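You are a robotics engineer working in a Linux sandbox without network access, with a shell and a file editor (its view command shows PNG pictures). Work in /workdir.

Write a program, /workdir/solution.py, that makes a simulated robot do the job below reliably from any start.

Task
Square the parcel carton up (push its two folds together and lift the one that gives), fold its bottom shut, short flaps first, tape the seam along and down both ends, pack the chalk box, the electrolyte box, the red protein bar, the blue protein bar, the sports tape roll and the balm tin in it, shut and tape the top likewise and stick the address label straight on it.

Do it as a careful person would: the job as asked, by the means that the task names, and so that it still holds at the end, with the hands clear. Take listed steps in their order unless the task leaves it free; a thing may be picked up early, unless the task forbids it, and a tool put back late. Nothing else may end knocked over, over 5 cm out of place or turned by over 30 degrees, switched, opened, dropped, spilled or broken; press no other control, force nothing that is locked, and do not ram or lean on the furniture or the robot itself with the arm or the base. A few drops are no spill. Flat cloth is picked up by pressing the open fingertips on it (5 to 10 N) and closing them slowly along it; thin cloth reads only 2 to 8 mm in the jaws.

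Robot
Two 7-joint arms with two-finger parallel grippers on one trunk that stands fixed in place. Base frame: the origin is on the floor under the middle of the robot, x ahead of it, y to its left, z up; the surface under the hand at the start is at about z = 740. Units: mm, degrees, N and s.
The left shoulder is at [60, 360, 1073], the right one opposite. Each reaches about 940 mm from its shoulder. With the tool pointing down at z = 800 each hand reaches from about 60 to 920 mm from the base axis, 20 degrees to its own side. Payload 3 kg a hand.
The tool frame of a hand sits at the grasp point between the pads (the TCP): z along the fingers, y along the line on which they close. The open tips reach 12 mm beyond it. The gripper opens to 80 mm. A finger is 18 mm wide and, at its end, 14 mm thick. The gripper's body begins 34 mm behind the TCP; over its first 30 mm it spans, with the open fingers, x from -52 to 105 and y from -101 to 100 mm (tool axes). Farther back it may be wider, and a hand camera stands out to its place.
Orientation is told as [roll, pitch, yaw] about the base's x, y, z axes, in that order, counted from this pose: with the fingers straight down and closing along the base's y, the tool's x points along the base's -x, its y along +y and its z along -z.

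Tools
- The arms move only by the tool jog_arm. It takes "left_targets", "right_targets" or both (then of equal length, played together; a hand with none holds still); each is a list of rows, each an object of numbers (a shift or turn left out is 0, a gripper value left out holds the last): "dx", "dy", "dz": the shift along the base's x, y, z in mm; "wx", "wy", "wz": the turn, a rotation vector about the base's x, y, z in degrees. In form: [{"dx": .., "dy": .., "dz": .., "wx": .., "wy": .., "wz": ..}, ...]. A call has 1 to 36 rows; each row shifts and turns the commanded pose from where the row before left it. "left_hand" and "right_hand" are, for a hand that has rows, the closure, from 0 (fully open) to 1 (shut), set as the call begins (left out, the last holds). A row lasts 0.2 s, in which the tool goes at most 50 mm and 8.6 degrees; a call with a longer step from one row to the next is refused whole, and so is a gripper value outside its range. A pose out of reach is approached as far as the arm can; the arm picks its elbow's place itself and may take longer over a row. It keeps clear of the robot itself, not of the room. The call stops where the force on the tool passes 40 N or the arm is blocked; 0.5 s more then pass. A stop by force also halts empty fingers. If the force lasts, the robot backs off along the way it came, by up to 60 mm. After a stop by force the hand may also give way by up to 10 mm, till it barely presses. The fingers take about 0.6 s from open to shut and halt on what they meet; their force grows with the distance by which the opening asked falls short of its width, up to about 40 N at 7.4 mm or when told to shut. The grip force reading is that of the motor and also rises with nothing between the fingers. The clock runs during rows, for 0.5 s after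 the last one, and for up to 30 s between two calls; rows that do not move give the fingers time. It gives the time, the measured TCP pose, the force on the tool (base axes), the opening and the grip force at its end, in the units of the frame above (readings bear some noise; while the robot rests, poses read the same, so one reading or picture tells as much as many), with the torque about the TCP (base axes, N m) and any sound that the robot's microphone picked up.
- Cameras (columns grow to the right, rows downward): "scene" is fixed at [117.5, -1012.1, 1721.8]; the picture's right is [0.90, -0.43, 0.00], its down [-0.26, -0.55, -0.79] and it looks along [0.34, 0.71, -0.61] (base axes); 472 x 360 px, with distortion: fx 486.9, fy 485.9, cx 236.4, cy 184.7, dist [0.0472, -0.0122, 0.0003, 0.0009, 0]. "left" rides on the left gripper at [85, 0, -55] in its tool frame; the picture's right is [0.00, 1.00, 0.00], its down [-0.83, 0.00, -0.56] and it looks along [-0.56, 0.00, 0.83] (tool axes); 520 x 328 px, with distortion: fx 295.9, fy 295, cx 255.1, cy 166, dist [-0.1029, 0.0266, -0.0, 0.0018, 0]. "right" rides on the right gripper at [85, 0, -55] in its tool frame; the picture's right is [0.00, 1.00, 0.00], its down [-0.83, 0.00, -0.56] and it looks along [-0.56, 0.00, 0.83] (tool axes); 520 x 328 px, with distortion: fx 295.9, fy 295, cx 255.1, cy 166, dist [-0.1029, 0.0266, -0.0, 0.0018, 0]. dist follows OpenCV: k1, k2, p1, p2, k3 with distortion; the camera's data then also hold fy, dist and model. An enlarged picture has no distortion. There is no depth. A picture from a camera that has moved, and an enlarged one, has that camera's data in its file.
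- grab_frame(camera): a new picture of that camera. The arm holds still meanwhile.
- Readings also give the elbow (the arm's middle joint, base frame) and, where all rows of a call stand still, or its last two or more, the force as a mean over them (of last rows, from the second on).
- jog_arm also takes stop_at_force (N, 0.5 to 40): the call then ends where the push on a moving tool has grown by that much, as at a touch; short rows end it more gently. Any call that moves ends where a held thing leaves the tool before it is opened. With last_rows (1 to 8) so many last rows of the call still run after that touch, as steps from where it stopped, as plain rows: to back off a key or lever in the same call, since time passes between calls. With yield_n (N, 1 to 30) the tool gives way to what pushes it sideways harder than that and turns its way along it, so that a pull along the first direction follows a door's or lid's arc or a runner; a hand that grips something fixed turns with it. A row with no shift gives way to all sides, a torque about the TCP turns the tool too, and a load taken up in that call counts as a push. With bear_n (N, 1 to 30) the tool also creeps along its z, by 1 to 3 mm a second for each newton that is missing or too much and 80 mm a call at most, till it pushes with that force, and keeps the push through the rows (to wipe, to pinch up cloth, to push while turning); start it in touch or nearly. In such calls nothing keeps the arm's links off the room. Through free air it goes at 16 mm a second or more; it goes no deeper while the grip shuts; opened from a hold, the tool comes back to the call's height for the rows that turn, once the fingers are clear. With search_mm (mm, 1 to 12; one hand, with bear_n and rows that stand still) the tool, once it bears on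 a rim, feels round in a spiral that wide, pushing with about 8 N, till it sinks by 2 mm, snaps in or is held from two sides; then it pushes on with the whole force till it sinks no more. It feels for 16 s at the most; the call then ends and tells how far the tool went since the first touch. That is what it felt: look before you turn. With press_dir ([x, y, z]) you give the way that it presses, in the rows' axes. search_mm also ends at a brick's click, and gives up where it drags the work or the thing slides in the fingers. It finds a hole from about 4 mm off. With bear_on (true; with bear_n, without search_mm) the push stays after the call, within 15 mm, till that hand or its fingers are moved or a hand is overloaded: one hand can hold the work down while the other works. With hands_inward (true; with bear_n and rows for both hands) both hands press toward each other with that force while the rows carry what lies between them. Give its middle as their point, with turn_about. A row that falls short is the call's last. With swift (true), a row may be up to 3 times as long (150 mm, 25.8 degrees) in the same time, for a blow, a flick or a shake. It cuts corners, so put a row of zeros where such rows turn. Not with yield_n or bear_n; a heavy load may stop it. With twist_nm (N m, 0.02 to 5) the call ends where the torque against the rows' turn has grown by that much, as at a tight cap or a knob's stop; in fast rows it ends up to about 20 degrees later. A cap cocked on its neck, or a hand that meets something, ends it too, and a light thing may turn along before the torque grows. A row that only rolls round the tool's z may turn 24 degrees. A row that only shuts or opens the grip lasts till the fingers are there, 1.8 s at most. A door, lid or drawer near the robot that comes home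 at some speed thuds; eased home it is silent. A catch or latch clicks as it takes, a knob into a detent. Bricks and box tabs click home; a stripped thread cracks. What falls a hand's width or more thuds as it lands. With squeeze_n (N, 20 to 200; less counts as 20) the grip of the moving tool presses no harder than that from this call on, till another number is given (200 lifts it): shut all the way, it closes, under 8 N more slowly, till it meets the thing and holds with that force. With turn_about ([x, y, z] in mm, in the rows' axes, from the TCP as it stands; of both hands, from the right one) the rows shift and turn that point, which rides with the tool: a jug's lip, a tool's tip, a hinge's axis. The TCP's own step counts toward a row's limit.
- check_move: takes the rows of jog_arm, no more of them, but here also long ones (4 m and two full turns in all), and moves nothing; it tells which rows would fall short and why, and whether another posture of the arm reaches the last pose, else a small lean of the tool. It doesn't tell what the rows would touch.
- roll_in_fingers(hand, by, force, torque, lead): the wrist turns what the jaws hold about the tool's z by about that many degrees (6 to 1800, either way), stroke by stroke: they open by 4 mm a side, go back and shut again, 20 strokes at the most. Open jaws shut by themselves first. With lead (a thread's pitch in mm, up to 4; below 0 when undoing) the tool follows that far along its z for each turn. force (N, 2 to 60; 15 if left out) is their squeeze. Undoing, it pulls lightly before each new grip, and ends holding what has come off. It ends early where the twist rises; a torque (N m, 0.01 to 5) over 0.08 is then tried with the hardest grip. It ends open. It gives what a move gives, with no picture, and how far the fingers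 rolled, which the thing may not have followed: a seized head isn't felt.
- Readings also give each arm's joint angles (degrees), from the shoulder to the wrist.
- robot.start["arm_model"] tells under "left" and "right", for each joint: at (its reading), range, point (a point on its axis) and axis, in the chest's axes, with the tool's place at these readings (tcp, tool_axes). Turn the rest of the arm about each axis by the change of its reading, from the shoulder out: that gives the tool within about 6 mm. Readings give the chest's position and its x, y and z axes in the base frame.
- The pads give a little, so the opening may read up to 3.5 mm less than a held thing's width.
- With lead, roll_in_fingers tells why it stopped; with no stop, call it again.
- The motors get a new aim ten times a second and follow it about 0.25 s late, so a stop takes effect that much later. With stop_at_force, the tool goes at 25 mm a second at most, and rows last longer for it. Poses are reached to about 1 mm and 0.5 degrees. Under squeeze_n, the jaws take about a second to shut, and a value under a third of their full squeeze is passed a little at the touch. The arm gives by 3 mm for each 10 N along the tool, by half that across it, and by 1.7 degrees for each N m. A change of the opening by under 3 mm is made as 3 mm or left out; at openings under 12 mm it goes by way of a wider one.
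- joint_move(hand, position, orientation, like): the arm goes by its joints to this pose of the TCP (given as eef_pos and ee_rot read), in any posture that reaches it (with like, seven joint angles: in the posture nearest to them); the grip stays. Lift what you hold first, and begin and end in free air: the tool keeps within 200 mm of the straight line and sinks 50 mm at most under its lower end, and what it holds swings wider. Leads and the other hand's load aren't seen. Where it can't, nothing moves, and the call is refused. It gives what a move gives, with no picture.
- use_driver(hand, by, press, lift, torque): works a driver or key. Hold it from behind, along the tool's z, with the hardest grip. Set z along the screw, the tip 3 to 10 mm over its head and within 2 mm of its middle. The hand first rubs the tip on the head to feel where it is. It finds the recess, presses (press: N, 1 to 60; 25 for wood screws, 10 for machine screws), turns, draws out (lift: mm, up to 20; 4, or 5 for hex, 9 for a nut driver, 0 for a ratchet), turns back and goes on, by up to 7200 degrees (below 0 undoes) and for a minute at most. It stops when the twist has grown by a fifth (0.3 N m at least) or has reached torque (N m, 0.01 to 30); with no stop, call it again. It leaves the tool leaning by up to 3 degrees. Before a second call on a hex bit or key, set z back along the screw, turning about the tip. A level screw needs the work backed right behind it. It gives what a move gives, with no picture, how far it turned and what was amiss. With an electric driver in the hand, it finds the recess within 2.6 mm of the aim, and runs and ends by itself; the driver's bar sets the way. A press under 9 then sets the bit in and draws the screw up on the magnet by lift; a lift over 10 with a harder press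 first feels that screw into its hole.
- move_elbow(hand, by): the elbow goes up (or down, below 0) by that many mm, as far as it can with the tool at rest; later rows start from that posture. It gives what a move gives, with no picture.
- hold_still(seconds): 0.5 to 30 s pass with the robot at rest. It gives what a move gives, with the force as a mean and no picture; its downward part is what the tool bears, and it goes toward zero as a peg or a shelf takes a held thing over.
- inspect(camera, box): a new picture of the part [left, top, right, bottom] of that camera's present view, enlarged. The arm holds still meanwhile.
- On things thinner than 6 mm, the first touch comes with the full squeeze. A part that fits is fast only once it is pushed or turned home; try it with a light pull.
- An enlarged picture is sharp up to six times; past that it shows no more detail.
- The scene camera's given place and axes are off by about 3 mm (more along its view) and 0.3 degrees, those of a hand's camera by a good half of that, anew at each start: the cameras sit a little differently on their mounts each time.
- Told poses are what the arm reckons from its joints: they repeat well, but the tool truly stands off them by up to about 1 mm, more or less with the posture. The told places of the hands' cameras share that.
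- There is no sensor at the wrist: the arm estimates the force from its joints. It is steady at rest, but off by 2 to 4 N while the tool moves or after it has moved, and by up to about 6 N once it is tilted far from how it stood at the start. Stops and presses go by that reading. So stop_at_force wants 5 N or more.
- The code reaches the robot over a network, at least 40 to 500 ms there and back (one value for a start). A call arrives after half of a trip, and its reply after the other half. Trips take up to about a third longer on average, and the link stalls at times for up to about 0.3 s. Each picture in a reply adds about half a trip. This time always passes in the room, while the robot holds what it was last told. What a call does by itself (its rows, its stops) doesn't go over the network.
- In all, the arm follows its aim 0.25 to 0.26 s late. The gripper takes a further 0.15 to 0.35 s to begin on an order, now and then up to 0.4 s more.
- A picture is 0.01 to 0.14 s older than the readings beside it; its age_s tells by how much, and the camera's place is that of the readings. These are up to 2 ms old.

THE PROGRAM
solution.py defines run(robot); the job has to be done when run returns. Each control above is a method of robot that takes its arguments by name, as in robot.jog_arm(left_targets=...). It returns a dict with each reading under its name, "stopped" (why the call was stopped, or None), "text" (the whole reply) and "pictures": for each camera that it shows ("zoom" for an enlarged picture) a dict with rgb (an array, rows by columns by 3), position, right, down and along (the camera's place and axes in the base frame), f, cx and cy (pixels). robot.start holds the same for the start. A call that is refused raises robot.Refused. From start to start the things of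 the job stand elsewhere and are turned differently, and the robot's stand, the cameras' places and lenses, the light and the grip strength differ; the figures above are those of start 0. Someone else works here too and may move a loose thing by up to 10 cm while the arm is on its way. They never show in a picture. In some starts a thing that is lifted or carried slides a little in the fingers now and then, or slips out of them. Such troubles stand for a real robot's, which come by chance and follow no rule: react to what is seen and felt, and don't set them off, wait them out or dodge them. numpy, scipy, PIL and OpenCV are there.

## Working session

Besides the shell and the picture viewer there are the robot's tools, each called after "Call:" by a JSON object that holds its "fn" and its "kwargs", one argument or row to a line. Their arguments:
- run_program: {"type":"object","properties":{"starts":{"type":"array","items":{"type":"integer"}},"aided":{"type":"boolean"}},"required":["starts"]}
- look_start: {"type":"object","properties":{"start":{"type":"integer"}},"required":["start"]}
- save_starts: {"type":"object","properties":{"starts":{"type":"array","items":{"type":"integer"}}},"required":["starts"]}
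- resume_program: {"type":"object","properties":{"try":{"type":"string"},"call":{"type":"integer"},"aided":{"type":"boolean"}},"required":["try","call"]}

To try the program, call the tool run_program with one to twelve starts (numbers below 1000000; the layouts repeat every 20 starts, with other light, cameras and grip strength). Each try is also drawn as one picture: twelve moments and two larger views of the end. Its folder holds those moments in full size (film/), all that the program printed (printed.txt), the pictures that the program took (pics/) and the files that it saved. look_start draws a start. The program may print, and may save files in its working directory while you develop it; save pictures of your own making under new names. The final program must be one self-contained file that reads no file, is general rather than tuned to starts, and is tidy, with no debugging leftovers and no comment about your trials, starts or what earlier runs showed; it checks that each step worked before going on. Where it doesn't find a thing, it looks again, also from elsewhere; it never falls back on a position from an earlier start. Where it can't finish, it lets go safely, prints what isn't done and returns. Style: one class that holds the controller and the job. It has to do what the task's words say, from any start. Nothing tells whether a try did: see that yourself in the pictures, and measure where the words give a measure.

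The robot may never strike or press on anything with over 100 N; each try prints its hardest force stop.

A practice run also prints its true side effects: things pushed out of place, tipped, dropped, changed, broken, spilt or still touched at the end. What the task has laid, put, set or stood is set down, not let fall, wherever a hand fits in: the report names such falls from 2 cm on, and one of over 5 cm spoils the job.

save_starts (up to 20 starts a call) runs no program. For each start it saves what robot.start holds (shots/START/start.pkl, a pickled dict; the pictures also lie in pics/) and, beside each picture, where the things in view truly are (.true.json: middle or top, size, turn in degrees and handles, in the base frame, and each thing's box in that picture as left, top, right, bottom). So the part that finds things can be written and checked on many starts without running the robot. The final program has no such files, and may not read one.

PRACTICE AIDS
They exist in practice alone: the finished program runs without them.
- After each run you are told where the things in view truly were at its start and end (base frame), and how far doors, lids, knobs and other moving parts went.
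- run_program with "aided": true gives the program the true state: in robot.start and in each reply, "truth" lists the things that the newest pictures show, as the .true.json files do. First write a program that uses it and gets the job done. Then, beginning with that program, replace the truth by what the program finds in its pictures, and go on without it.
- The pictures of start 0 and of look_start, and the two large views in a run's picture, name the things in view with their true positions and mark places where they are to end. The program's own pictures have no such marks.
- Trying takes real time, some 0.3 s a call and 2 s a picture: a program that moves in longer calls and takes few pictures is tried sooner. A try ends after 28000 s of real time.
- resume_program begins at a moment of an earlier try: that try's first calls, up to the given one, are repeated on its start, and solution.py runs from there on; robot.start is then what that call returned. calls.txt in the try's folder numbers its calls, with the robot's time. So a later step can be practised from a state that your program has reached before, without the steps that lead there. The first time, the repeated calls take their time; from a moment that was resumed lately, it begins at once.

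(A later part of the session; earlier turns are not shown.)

View /tmp/m.png

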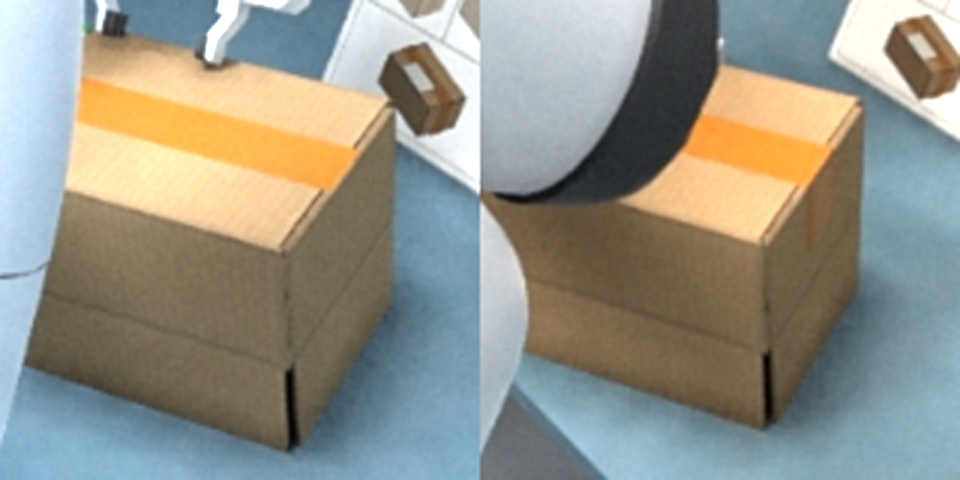

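```bash
cd /workdir && wc -l src/*.py dev/*.py
```

```text
   132 src/a_head.py
    80 src/b_arm.py
   272 src/c_see.py
   813 src/d_job.py
   244 dev/base.py
    40 dev/col.py
    43 dev/cstat.py
   117 dev/dbg.py
    22 dev/e_label.py
    80 dev/fake.py
    23 dev/k6.py
    83 dev/kin.py
    30 dev/kk.py
    18 dev/lay.py
    38 dev/lays.py
    12 dev/mk.py
    14 dev/mont.py
    26 dev/ortho.py
    18 dev/p5.py
    22 dev/pv.py
     8 dev/sitemap.py
    14 dev/why.py
  2149 total
```

```bash
cd /workdir && cat src/d_job.py | sed -n 1,520p
```

```text
class Packer:
    """Drives the robot through the job."""

    def __init__(self, robot):
        self.robot = robot
        self.last = robot.start
        chest = np.array(self.last["chest position"], float)
        self.arms = {h: read_arm(self.last["arm_model"][h], chest) for h in HANDS}
        self.aim = {h: self.pose(h) for h in HANDS}         # where each hand was last told to go
        self.load = {h: np.zeros((0, 3)) for h in HANDS}    # points on what it carries, in the tool's axes
        self.taken = {}                                     # the grip and the posture in which it took that
        self.cameras = {}
        self.things = dict(THINGS)
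        self.poses = {}                                     # where each thing on the table was seen last
        self.site = vec(520, -20, TABLE)                    # where the carton is worked on

    def steps(self):
        return [("find the things", self.survey),
                ("open the carton", self.open_up),
                ("square it", self.square_up),
                ("fold the bottom shut", partial(self.fold, ON_LEGS)),
                ("tape the bottom", partial(self.seal, ON_LEGS)),
                ("turn the carton over", self.turn_over),
                *[("pack the " + name, partial(self.pack, name)) for name in ITEMS],
                ("fold the top shut", partial(self.fold, UPRIGHT)),
                ("tape the top", partial(self.seal, UPRIGHT)),
                ("stick the label on", self.stick_label)]

    def run(self):
        steps = self.steps()
        for k, (what, step) in enumerate(steps):
            try:
                self.trace("== " + what)
                step()
            except (Trouble, self.robot.Refused) as why:
                print(f"Could not {what}: {why}. Not done: {', '.join(left for left, _ in steps[k:])}.")
                return self.give_up()
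        print("The parcel is packed, taped and labelled.")

    def give_up(self):
        """Draws the hands back and sets down what they carry."""
        for hand in HANDS:
            try:
                if hand not in self.taken:
                    self.set_jaws(hand, max(30, self.opening(hand)))
                self.nudge(hand, -60 * self.aim[hand][1][:, 2] + Z * 60, step=15, may_stop=True)
                if hand in self.taken:
                    self.put_back(hand)
                self.park(hand)
            except (Trouble, self.robot.Refused) as why:
                print(f"The {hand} hand stays where it is: {why}")

    # ---- moving ----

    def pose(self, hand):
        turn = Rotation.from_euler("xyz", self.last[hand + "_ee_rot"], degrees=True)
        return np.array(self.last[hand + "_eef_pos"], float), turn.as_matrix() @ DOWN

    def opening(self, hand):
        return float(self.last[hand + "_opening"])

    def joints(self, hand):
        return np.radians(self.last[hand + "_joint angles"])

    def move(self, step=45, turn=8, jaws=None, may_stop=False, **options):
        """Takes the hands through lists of poses together; jaws gives openings in mm. Tells why it stopped, if so."""
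        ways = {h: options.pop(h) for h in HANDS if h in options}
        ways = {h: way if isinstance(way, list) else [way] for h, way in ways.items()}
        paths = {h: [self.aim[h]] for h in ways}
        for k in range(max(map(len, ways.values()))):
            goals = {h: way[min(k, len(way) - 1)] for h, way in ways.items()}
            n = max(between(paths[h][-1], goals[h], step, turn) for h in ways)
            for h in ways:
                paths[h] += blend(paths[h][-1], goals[h], n)
        for h, opening in (jaws or {}).items():
            options[h + "_hand"] = float(np.clip(1 - opening / 80, 0, 1))
        for k in range(0, len(next(iter(paths.values()))) - 1, 36):
            for h, path in paths.items():
                options[h + "_targets"] = [self.row(a, b) for a, b in zip(path[k:k + 36], path[k + 1:k + 37])]
            self.last = self.robot.jog_arm(**options)
            short = [line for line in self.last["text"].splitlines() if "out of reach" in line or "would meet" in line]
            why = self.last["stopped"] or "".join(short)
            if why:
                self.aim.update({h: self.pose(h) for h in ways})
                if may_stop:
                    return why
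                raise Trouble(why)
        self.aim.update({h: path[-1] for h, path in paths.items()})
        return None

    @staticmethod
    def row(a, b):
        turn = Rotation.from_matrix(b[1] @ a[1].T).as_rotvec(degrees=True)
        return dict(zip(("dx", "dy", "dz", "wx", "wy", "wz"), map(float, np.r_[b[0] - a[0], turn])))

    def nudge(self, hand, by, **options):
        return self.move(**{hand: shifted(self.aim[hand], by)}, **options)

    def set_jaws(self, hand, opening, rows=4, **options):
        """Opens or shuts the jaws, waits for them and gives their opening."""
        self.move(**{hand: [self.aim[hand]] * rows}, jaws={hand: opening}, **options)
        return self.opening(hand)

    def wait(self, seconds):
        self.last = self.robot.hold_still(seconds=float(seconds))

    def room(self, points, *ignored):
        """How far points keep from the things on the table."""
        gaps = [distance(points, self.things[name].bodies, pose)
                for name, pose in self.poses.items() if name not in ignored]
        return np.min([np.full(points.shape[:-1], 1e3), *gaps], axis=0)

    def hand_room(self, pose, opening, *ignored):
        return self.room(pose[0] + hull(opening) @ pose[1].T, *ignored).min()

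    def raised(self, hand, pose, height):
        """A pose that much higher and, where the arm would have to fold tightly, farther from the shoulder."""
        wrist = (pose[0] - 210 * pose[1][:, 2] - self.arms[hand].points[0]) * (1, 1, 0)
        outward = max(0, 360 - np.linalg.norm(wrist)) * np.interp(height, [45, 130], [0, 1])
        return shifted(pose, Z * height + unit(wrist) * outward)

    def other_arm(self, hand):
        other = HANDS[hand == "left"]
        return skeleton(self.arms[other], self.joints(other)[None])[0]

    def plan(self, hand, path, like=None):
        near = self.joints(hand) if like is None else np.radians(like)
        return best_posture(self.arms[hand], path, near, self.other_arm(hand), like is not None)

    def clearance(self, hand, q):
        """How far a hand and its load keep, in each posture, from the things on the table and from the arms."""
        tcp, R = forward(self.arms[hand], q)[:2]
        points = tcp[:, None] + np.vstack([hull(self.opening(hand)), self.load[hand]]) @ R.transpose(0, 2, 1)
        limbs = np.vstack([self.other_arm(hand), skeleton(self.arms[hand], q[:1])[0, :4]])
        arms = cKDTree(limbs).query(points)[0] - 70
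        return np.min([points[..., 2] - TABLE - 40, self.room(points), arms], axis=0).min(1)

    def detour(self, hand, start, goal):
        """Postures that lead from start to goal, with a bulge where the even way would graze something."""
        arm, rng = self.arms[hand], np.random.default_rng(0)
        wanted = min(35, *self.clearance(hand, np.array([start, goal]))) - 5

        def spare(bulges):
            vias = [np.clip(start + (goal - start) * k + bulges, arm.low + 0.1, arm.high - 0.1) for k in (0.2, 0.8)]
            stops = [start + 0 * bulges, *vias, goal + 0 * bulges]
            q = np.concatenate([np.linspace(a, b, n) for a, b, n in zip(stops, stops[1:], (6, 14, 6))])
            return self.clearance(hand, q.reshape(-1, 7)).reshape(len(q), -1).min(0), np.stack(vias, 1)

        best = np.zeros((1, 7))
        if spare(best)[0][0] > wanted:
            return [goal]
        for spread in (0.3, 0.2, 0.1):
            bulges = np.vstack([best, best + rng.normal(0, spread, (60, 7))])
            room, vias = spare(bulges)
            k = np.argmax(np.minimum(room, wanted) - 15 * np.linalg.norm(bulges, axis=1))
            best = bulges[k:k + 1]
        if room[k] < wanted - 10: self.trace("swing%d" % room[k])
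        return [*vias[k], goal]

    def swing(self, hand, path, like=None, jog=False):
        """Goes through free air to the first pose of a path, in a posture that suits the whole path."""
        if not jog and between(self.aim[hand], path[0], 15, 8) > 1:
            room, posture = self.plan(hand, path, like)
            self.planned(hand, room, path)
            for stop in self.detour(hand, self.joints(hand), posture):
                self.turn_joints(hand, stop)
        self.move(**{hand: path[0]})

    def turn_joints(self, hand, goal, halvings=3):
        """Moves the joints evenly to a posture; a way that the robot finds too curved is taken in parts."""
        tcp, R = forward(self.arms[hand], goal[None])[:2]
        try:
            self.last = self.robot.joint_move(
                hand=hand, position=tcp[0].tolist(), like=np.degrees(goal).tolist(),
                orientation=Rotation.from_matrix(R[0] @ DOWN).as_euler("xyz", degrees=True).tolist())
        except self.robot.Refused as why:
            if not halvings:
                raise Trouble(str(why))
            self.turn_joints(hand, (self.joints(hand) + goal) / 2, halvings - 1)
            return self.turn_joints(hand, goal, halvings - 1)
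        self.aim[hand] = self.pose(hand)
        if self.last["stopped"]:
            raise Trouble(self.last["stopped"])

    def park(self, *hands, distance=560):
        """Takes hands aside, to where they watch the carton."""
        for hand in hands:
            side = 1 if hand == "left" else -1
            self.swing(hand, [viewpoint(self.site + Z * 150, level(-70 * side), 48, distance)], PARK_POSTURE)

    def take(self, hand, grip, load):
        """Notes that a hand now carries something, given by points in the tool's axes."""
        self.taken[hand], self.load[hand] = (grip, np.degrees(self.joints(hand))), load

    def release(self, hand, opening):
        self.set_jaws(hand, opening, squeeze_n=200)
        self.taken.pop(hand, None)
        self.load[hand] = np.zeros((0, 3))

    def put_back(self, hand):
        """Sets what a hand carries down where it was taken."""
        grip, posture = self.taken[hand]
        self.swing(hand, [self.raised(hand, grip, 140), shifted(grip, Z * 45), grip], posture)
        self.move(**{hand: shifted(grip, Z * 60)})
        self.move(**{hand: shifted(grip, Z * 25)}, step=25)
        self.move(**{hand: shifted(grip, -Z * 2)}, step=3, stop_at_force=12, may_stop=True)
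        self.release(hand, min(80, self.opening(hand) + 34))
        self.move(**{hand: shifted(grip, Z * 45)}, step=12)
        self.move(**{hand: self.raised(hand, grip, 130)})

    # ---- looking ----

    def snap(self, hand):
        return self.robot.grab_frame(camera=hand)["pictures"][hand]

    def look(self, hand):
        return sort_colours(self.snap(hand), self.cameras[hand], self.pose(hand), self.opening(hand))

    def place(self, name):
        """A thing's middle on the table, the direction of its length, and the direction to the right of that."""
        x, y, yaw = self.poses[name][:3]
        return vec(x, y, TABLE), level(yaw), level(yaw - 90)

    def expect(self, thing, *shape, at=None):
        """Notes the form that the carton should have now and, if it was moved, its middle and yaw."""
        pose = self.poses["carton"][:3] if at is None else (*at[0][:2], at[1])
        self.things["carton"], self.poses["carton"] = thing, vec(*pose, *shape)

    def sight(self, name, views, rigid=True):
        """Looks for a thing in views, first where it was seen last; notes its pose and tells if it was found."""
        thing = self.things[name]
        quality, pose = fit(views, thing, self.poses[name], rigid) if name in self.poses else (0, None)
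        if quality < thing.least:
            matches = [(quality, pose) for view in views for quality, pose in search(view, thing)
                       if self.room(vec(*pose[:2], TABLE), name) > 0]
            quality, pose = max(matches, key=lambda match: match[0], default=(0, None))
        self.seen(name, quality, pose, views)
        if quality >= thing.least:
            self.poses[name] = pose
        return quality >= thing.least

    def find(self, name, *hands, rigid=True):
        """Looks for a thing from where these hands are, and if need be with the last of them from elsewhere."""
        if self.sight(name, [self.look(h) for h in hands], rigid):
            return
        hand = hands[-1]
        side = 1 if hand == "left" else -1
        spots = [self.place(name)[0]] * (name in self.poses)
        for spot in spots + [vec(x, y * side, TABLE) for y in (330, 100, 520, -80) for x in (680, 450, 820)]:
            self.swing(hand, [viewpoint(spot, X, np.interp(spot[0], [450, 900], [5, 30]), 520)])
            if self.sight(name, [self.look(hand)], rigid):
                return
        raise Trouble(f"the {name} is not to be found")

    def sightings(self, name, *hands):
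        """Gives a thing's place, to go toward, again and again till a look from there shows that it has stayed."""
        for _ in range(5):
            before = self.poses[name]
            yield self.place(name)
            self.find(name, *hands)
            if abs(self.poses[name] - before)[:3].max() < 8:
                yield self.place(name)
                return
        raise Trouble(f"the {name} does not stay in one place")

    def watch(self):
        """Has both hands stand back and look at the carton; gives the numbers of its shape."""
        self.park(*HANDS)
        self.find("carton", *HANDS, rigid=False)
        return self.poses["carton"][3:]

    def survey(self):
        """Looks the table over, calibrates the hands' cameras, finds all things and chooses where to work."""
        shots = {h: [] for h in HANDS}
        for spots in SURVEY:
            self.move(**{h: viewpoint(vec(*spot, TABLE), X, np.interp(spot[0], [450, 900], [5, 25]), 560)
                         for h, spot in zip(HANDS, spots)}, jaws=dict(left=80, right=80))
            for h in HANDS:
                shots[h].append((self.snap(h), self.pose(h)))
        self.cameras = {h: calibrate([picture for picture, _ in shots[h]]) for h in HANDS}
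        views = [sort_colours(picture, self.cameras[h], pose, 80) for h in HANDS for picture, pose in shots[h]]
        for name in ("carton", "tape gun", "leaflet", "label", *reversed(ITEMS)):
            if not self.sight(name, views) and name != "leaflet":
                self.find(name, "left" if name in ITEMS else "right")
        self.choose_site(table_edge(views[len(SURVEY)]))

    def choose_site(self, edge):
        """Picks the place for the carton that suits the arms best and keeps its surroundings clear."""
        sites = np.array([(x, y, TABLE) for x in range(440, 620, 5) for y in range(-130, 100, 5)])
        points = sites[:, None] + WORK_ROOM @ rot(Z, SEAM).T
        room = self.room(points, "carton").min(1)
        off_items = np.min([distance(vec(*self.poses[name][:2], TABLE) - sites + (0, 0, TABLE), OPEN[UPRIGHT].bodies,
                                     (0, 0, SEAM)) for name in ITEMS], axis=0)
        x, y = sites.T[:2]
        reach = np.minimum(x - np.interp(y, [-100, 40], [450, 500]), 640 - x - 0.8 * y)
        score = (4 * room.clip(None, 4) + room.clip(None, 15) + (off_items - 115).clip(None, 0) + 4 * reach.clip(None, 0)
                 + 2 * (x - edge - 145).clip(None, 0) - 0.002 * ((sites - BEST_SITE) ** 2).sum(1))
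        self.site = sites[np.argmax(score)]
        self.trace("site %s room %d items %d edge %d" % (self.site[:2], room[np.argmax(score)], off_items[np.argmax(score)], edge))

    # ---- erecting the carton ----

    def open_up(self):
        for _ in range(4):
            self.open_tube()
            slant, = self.watch()
            if slant > 40:
                return
            if slant < 10:
                self.expect(FLAT)
        raise Trouble("it does not stay open")

    def square_up(self):
        slant = self.poses["carton"][3]
        self.stand_up(0, 1.5 + 87 * sin(slant), 136)
        self.expect(STANDING_TUBE, slant + 4, at=(self.site, SEAM))
        for _ in range(4):
            slant, = self.watch()
            if abs(slant - 89) < 6:
                return
            self.true_up(133 if slant < 90 else 60)
        raise Trouble("the carton does not stay square")

    def open_tube(self):
        """Pushes the folds together, lifts the right one and holds the tube open till the creases keep some set."""
        first, = self.poses["carton"][3:] if len(self.poses["carton"]) > 3 else [2]

        def slide(angle):
            return 168 * (cos(first) - cos(min(angle, 75)))

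        def left(angle, press):
            tilt = np.interp(angle, [42, 60, 75, 88], [0, 12, 29, 39])
            clear = np.interp(angle, [12, 30, 75, 88], [1.2, 4, 4, 14])
            under = max(0, clear + 18 * sin(tilt) - 5) * cos(angle) / sin(angle)
            along = slide(angle) + under - 12 * sin(tilt) - 9 * cos(tilt) + press
            return fold + e * along + Z * (clear + 12 * cos(tilt) + 9 * sin(tilt)), lean(e, tilt)

        def right(angle, press, slid):
            edge = fold + e * (slid + 240 + 170 * cos(angle)) + Z * (170 * sin(angle) + 1.5)
            return edge + e * (9 - press) + Z * 9, lean(-e, 0)

        def over(height):
            """Both hands above the carton, a little inside its folds."""
            return dict(left=shifted(left(first, 20), Z * (8 + height + 30 * sin(first))),
                        right=shifted(right(first, 20, 0), Z * (8 + height)))

        self.move(**{h: [self.aim[h]] * 3 for h in HANDS}, jaws=dict(left=64, right=6))
        for height in (170, 35):
            for centre, e, _ in self.sightings("carton", *HANDS):
                fold = centre - e * (120 + 85 * cos(first))
                for hand, pose in over(height).items():
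                    self.swing(hand, [pose, over(0)[hand]], jog=height < 100)
        along_fold = fold + e * 410 + np.outer(np.linspace(-135, 135, 19), np.cross(Z, e))
        shift = -e * max(0, 32 - distance(along_fold, THINGS["tape gun"].bodies, self.poses["tape gun"]).min())
        if first < 10 and shift.any():
            self.slide_flat(centre, e, shift)
            for centre, e, _ in self.sightings("carton", *HANDS):
                fold = centre - e * 205
                self.move(**over(35))
        self.move(left=[over(5)["left"], shifted(over(5)["left"], -e * 27), left(first, -7)],
                  right=[over(5)["right"], shifted(over(5)["right"], e * 27), right(first, -7, 0)], step=4)
        angles = np.r_[2, 3, 4, 5, 6, 8, 10, 12, np.linspace(15, 75, 20), 78, 81].clip(first)
        presses = np.interp(angles, [6, 12, 25, 45], [13, 6, 3, 1.5])
        self.move(left=left(first, presses[0]), right=right(first, presses[0], 0), step=3)
        self.move(left=[left(a, p) for a, p in zip(angles[1:], presses[1:])],
                  right=[right(a, p, slide(a)) for a, p in zip(angles[1:], presses[1:])])
        self.trace("open")
        self.wait(22)
        self.move(left=left(75, 0), right=right(75, 0, slide(75)))
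        self.move(right=[shifted(right(a, 0, slide(75)), -Z * 6) for a in np.linspace(70, 40, 7)], step=8)
        self.trace("back")
        self.nudge("left", -e * 25, step=4)
        self.move(left=(self.aim["left"][0] - e * 25 + Z * 260, lean(e, 0)), right=shifted(self.aim["right"], Z * 160 + e * 15))
        self.expect(LYING_TUBE, 47, at=(fold + e * (slide(75) + 120 + 85 * cos(47)), heading(e)))

    def slide_flat(self, centre, e, shift):
        """Presses the fingertips on the flat carton and slides it over the table."""
        def press(height, moved):
            return {h: (centre + moved + e * side * 160 + Z * (17.5 + height), lean(-e * side, 0))
                    for h, side in zip(HANDS, (-1, 1))}

        self.move(**press(20, 0), step=20)
        self.move(**press(0, 0), step=3)
        self.trace("pressed")
        self.move(**press(0, shift), step=4)
        self.trace("slid")
        self.move(**press(40, shift), step=10)
        self.poses["carton"] = self.poses["carton"] + shift

    def stand_up(self, ahead, rise, half):
        """Pinches the upper long flap of the lying carton and turns it up, so that the carton stands at the site.

        The middle of its walls lies ahead of its outline's middle and rises above the table by these lengths,
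        and half is how far it reaches beyond them, away from the robot.
        """
        def path(skew, side):
            tool = frame(rot(Z, skew) @ -near, Z * side)
            middle = centre - near * ahead + Z * rise
            grip = middle + e * 35 + near * 112 + Z * (rise - 1.75)
            before = grip - tool[:, 2] * 65
            poses = [(before + Z * 150, tool), (before, tool), (grip, tool)]
            for k in np.linspace(0, 1, 13):
                turn = rot(Z, wrap(SEAM - heading(-e)) * k * k) @ rot(-e, 90 * k)
                height = 70 + half * sin(90 * k) + rise * cos(90 * k)
                at = (middle + (self.site - middle) * k) * vec(1, 1, 0) + Z * (TABLE + height)
                poses.append((at + turn @ (grip - middle), turn @ tool))
            return poses + [shifted(poses[-1], -Z * 62)]

        centre, e, near = self.place("carton")
        hand, *how = max((("left", 0, 1), ("left", -15, 1), ("left", 0, -1), ("right", 15, 1), ("right", 0, -1)),
                         key=lambda c: self.plan(c[0], path(*c[1:]))[0])
        self.set_jaws(hand, 80)
        for centre, e, near in self.sightings("carton", hand, HANDS[hand == "left"]):
            way = path(*how)
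            self.swing(hand, way)
        self.move(**{hand: way[1]})
        self.move(**{hand: way[2]}, step=20)
        if not 1 < self.set_jaws(hand, 0) < 8:
            raise Trouble("the flap is not in the fingers")
        self.trace(hand + " pinched")
        self.move(**{hand: way[3:]}, step=20, turn=5)
        self.trace("turned")
        self.nudge(hand, -Z * 8, step=3)
        self.set_jaws(hand, 40)
        self.nudge(hand, Z * 50, step=25)
        self.nudge(hand, Z * 50, may_stop=True)
        self.trace("stands")

    def true_up(self, past):
        """Pinches both short flaps of the standing tube and shears it past square, so that it ends square."""
        def pinch(hand, angle, share):
            side = 1 if hand == "left" else -1
            along = rot(Z, wrap(SEAM - heading(s)) * share) @ s
            outward = side * rot(Z, angle - 90) @ along
            middle = centre + (self.site - centre) * share
            return middle + side * 120 * along + 1.5 * outward + Z * 252, frame(-Z, side * outward)

        self.move(**{h: [self.aim[h]] * 3 for h in HANDS}, jaws=dict(left=70, right=70))
        for centre, s, _ in self.sightings("carton", *HANDS):
            slant = self.poses["carton"][3]
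            for h in HANDS:
                self.swing(h, [shifted(pinch(h, slant, 0), Z * 90), pinch(h, slant, 0), pinch(h, past, 1)])
        self.move(**{h: pinch(h, slant, 0) for h in HANDS}, step=15)
        self.move(**{h: [self.aim[h]] * 4 for h in HANDS}, jaws=dict(left=0, right=0))
        self.trace("pinched")
        if all(1 < self.opening(h) < 8 for h in HANDS):
            self.move(**{h: [pinch(h, *at) for at in np.linspace((slant, 0), (past, 1), 24)] for h in HANDS}, step=10)
            self.wait(27 if past > 90 else 3)
            self.move(**{h: [pinch(h, a, 1) for a in np.linspace(past, 87, 12)] for h in HANDS}, step=10)
            self.expect(STANDING_TUBE, 87, at=(self.site, SEAM))
        self.move(**{h: [self.aim[h]] * 4 for h in HANDS}, jaws=dict(left=40, right=40))
        self.move(**{h: shifted(self.aim[h], Z * 80) for h in HANDS})
        self.trace("square")

    # ---- folding ----

    def fold(self, top):
        """Folds the upper end shut, short flaps first; the left hand stays on the long flaps."""
        self.expect(OPEN[top], 0, 0, 0, 0)
        self.watch()
        self.fold_short(top)
        self.expect(HALF_OPEN[top], 0, 0)
        self.watch()
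        self.fold_long(top)

    def fold_short(self, top):
        """Bends both short flaps in at once, well past level, and holds them there till they keep their set."""
        def pose(hand, angle, gap=0):
            inward = -s if hand == "left" else s
            z, outer = inward * sin(42) - Z * cos(42), Z * sin(angle) - inward * cos(angle)
            hinge = centre - inward * 121.5 + far * 22 + Z * (top - 6)
            spot = hinge + np.interp(angle, [0, 70, 135], [70, 58, 42]) * (Z * cos(angle) + inward * sin(angle))
            return touching(spot + (2 + gap) * outer, outer, frame(z, np.cross(z, -far)))

        angles = np.linspace(0, 125, 22)
        self.move(**{h: [self.aim[h]] * 3 for h in HANDS}, jaws=dict(left=0, right=0))
        for centre, s, far in self.sightings("carton", *HANDS):
            for h in HANDS:
                self.swing(h, [shifted(pose(h, 0, 70), Z * 100)] + [pose(h, a) for a in angles[::7]])
        self.move(**{h: [pose(h, 0, 70), pose(h, 0, 20)] for h in HANDS})
        self.move(**{h: [pose(h, a) for a in angles] for h in HANDS}, step=15)
        self.trace("short")
        self.wait(20)
        self.move(left=shifted(self.aim["left"], Z * 170 + s * 80), right=shifted(self.aim["right"], Z * 170 - s * 80),
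                  step=25)
        self.trace("shortoff")

    def astride(self, top, height):
        """The left hand's pose over both long flaps, near the left end of the seam."""
        centre, s, _ = self.place("carton")
        return centre + s * 85 + Z * (top + 14.7 + height), lean(-s, 25)

    def fold_long(self, top):
        """Holds the short flaps down, creases each long flap by its end and leaves the left hand holding all shut."""
        def hold(height):
            return centre + Z * (top + 7.5 + height), lean(-far, 24, False)

        def pinch(side, angle, out=0):
            turn = rot(s, -angle * side)
            return centre + far * 87 * side + Z * (top - 2) - s * (98 + out) + turn @ Z * 68, turn @ lean(s, 70, False)

        def crease(side, start, end):
            self.move(right=[pinch(side, angle) for angle in np.linspace(start, end, 8)[1:]], step=15)

        def grasp(side):
            self.move(right=pinch(side, 0, 50), jaws=dict(right=44))
            self.move(right=pinch(side, 0), step=20)
            if not 1 < self.set_jaws("right", 0) < 8:
                raise Trouble("the long flap is not in the fingers")

        def let_go(side, angle):
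            self.set_jaws("right", 30)
            self.move(right=pinch(side, angle, 55), step=15)

        self.move(**{h: [self.aim[h]] * 3 for h in HANDS}, jaws=dict(left=80, right=44))
        for centre, s, far in self.sightings("carton", *HANDS):
            self.swing("left", [hold(130), hold(0), self.astride(top, 130), self.astride(top, 0)])
            self.swing("right", [shifted(pinch(-1, 0, 90), Z * 40), *[pinch(k, a) for k in (-1, 1) for a in (0, 68)]])
        grasp(-1)
```

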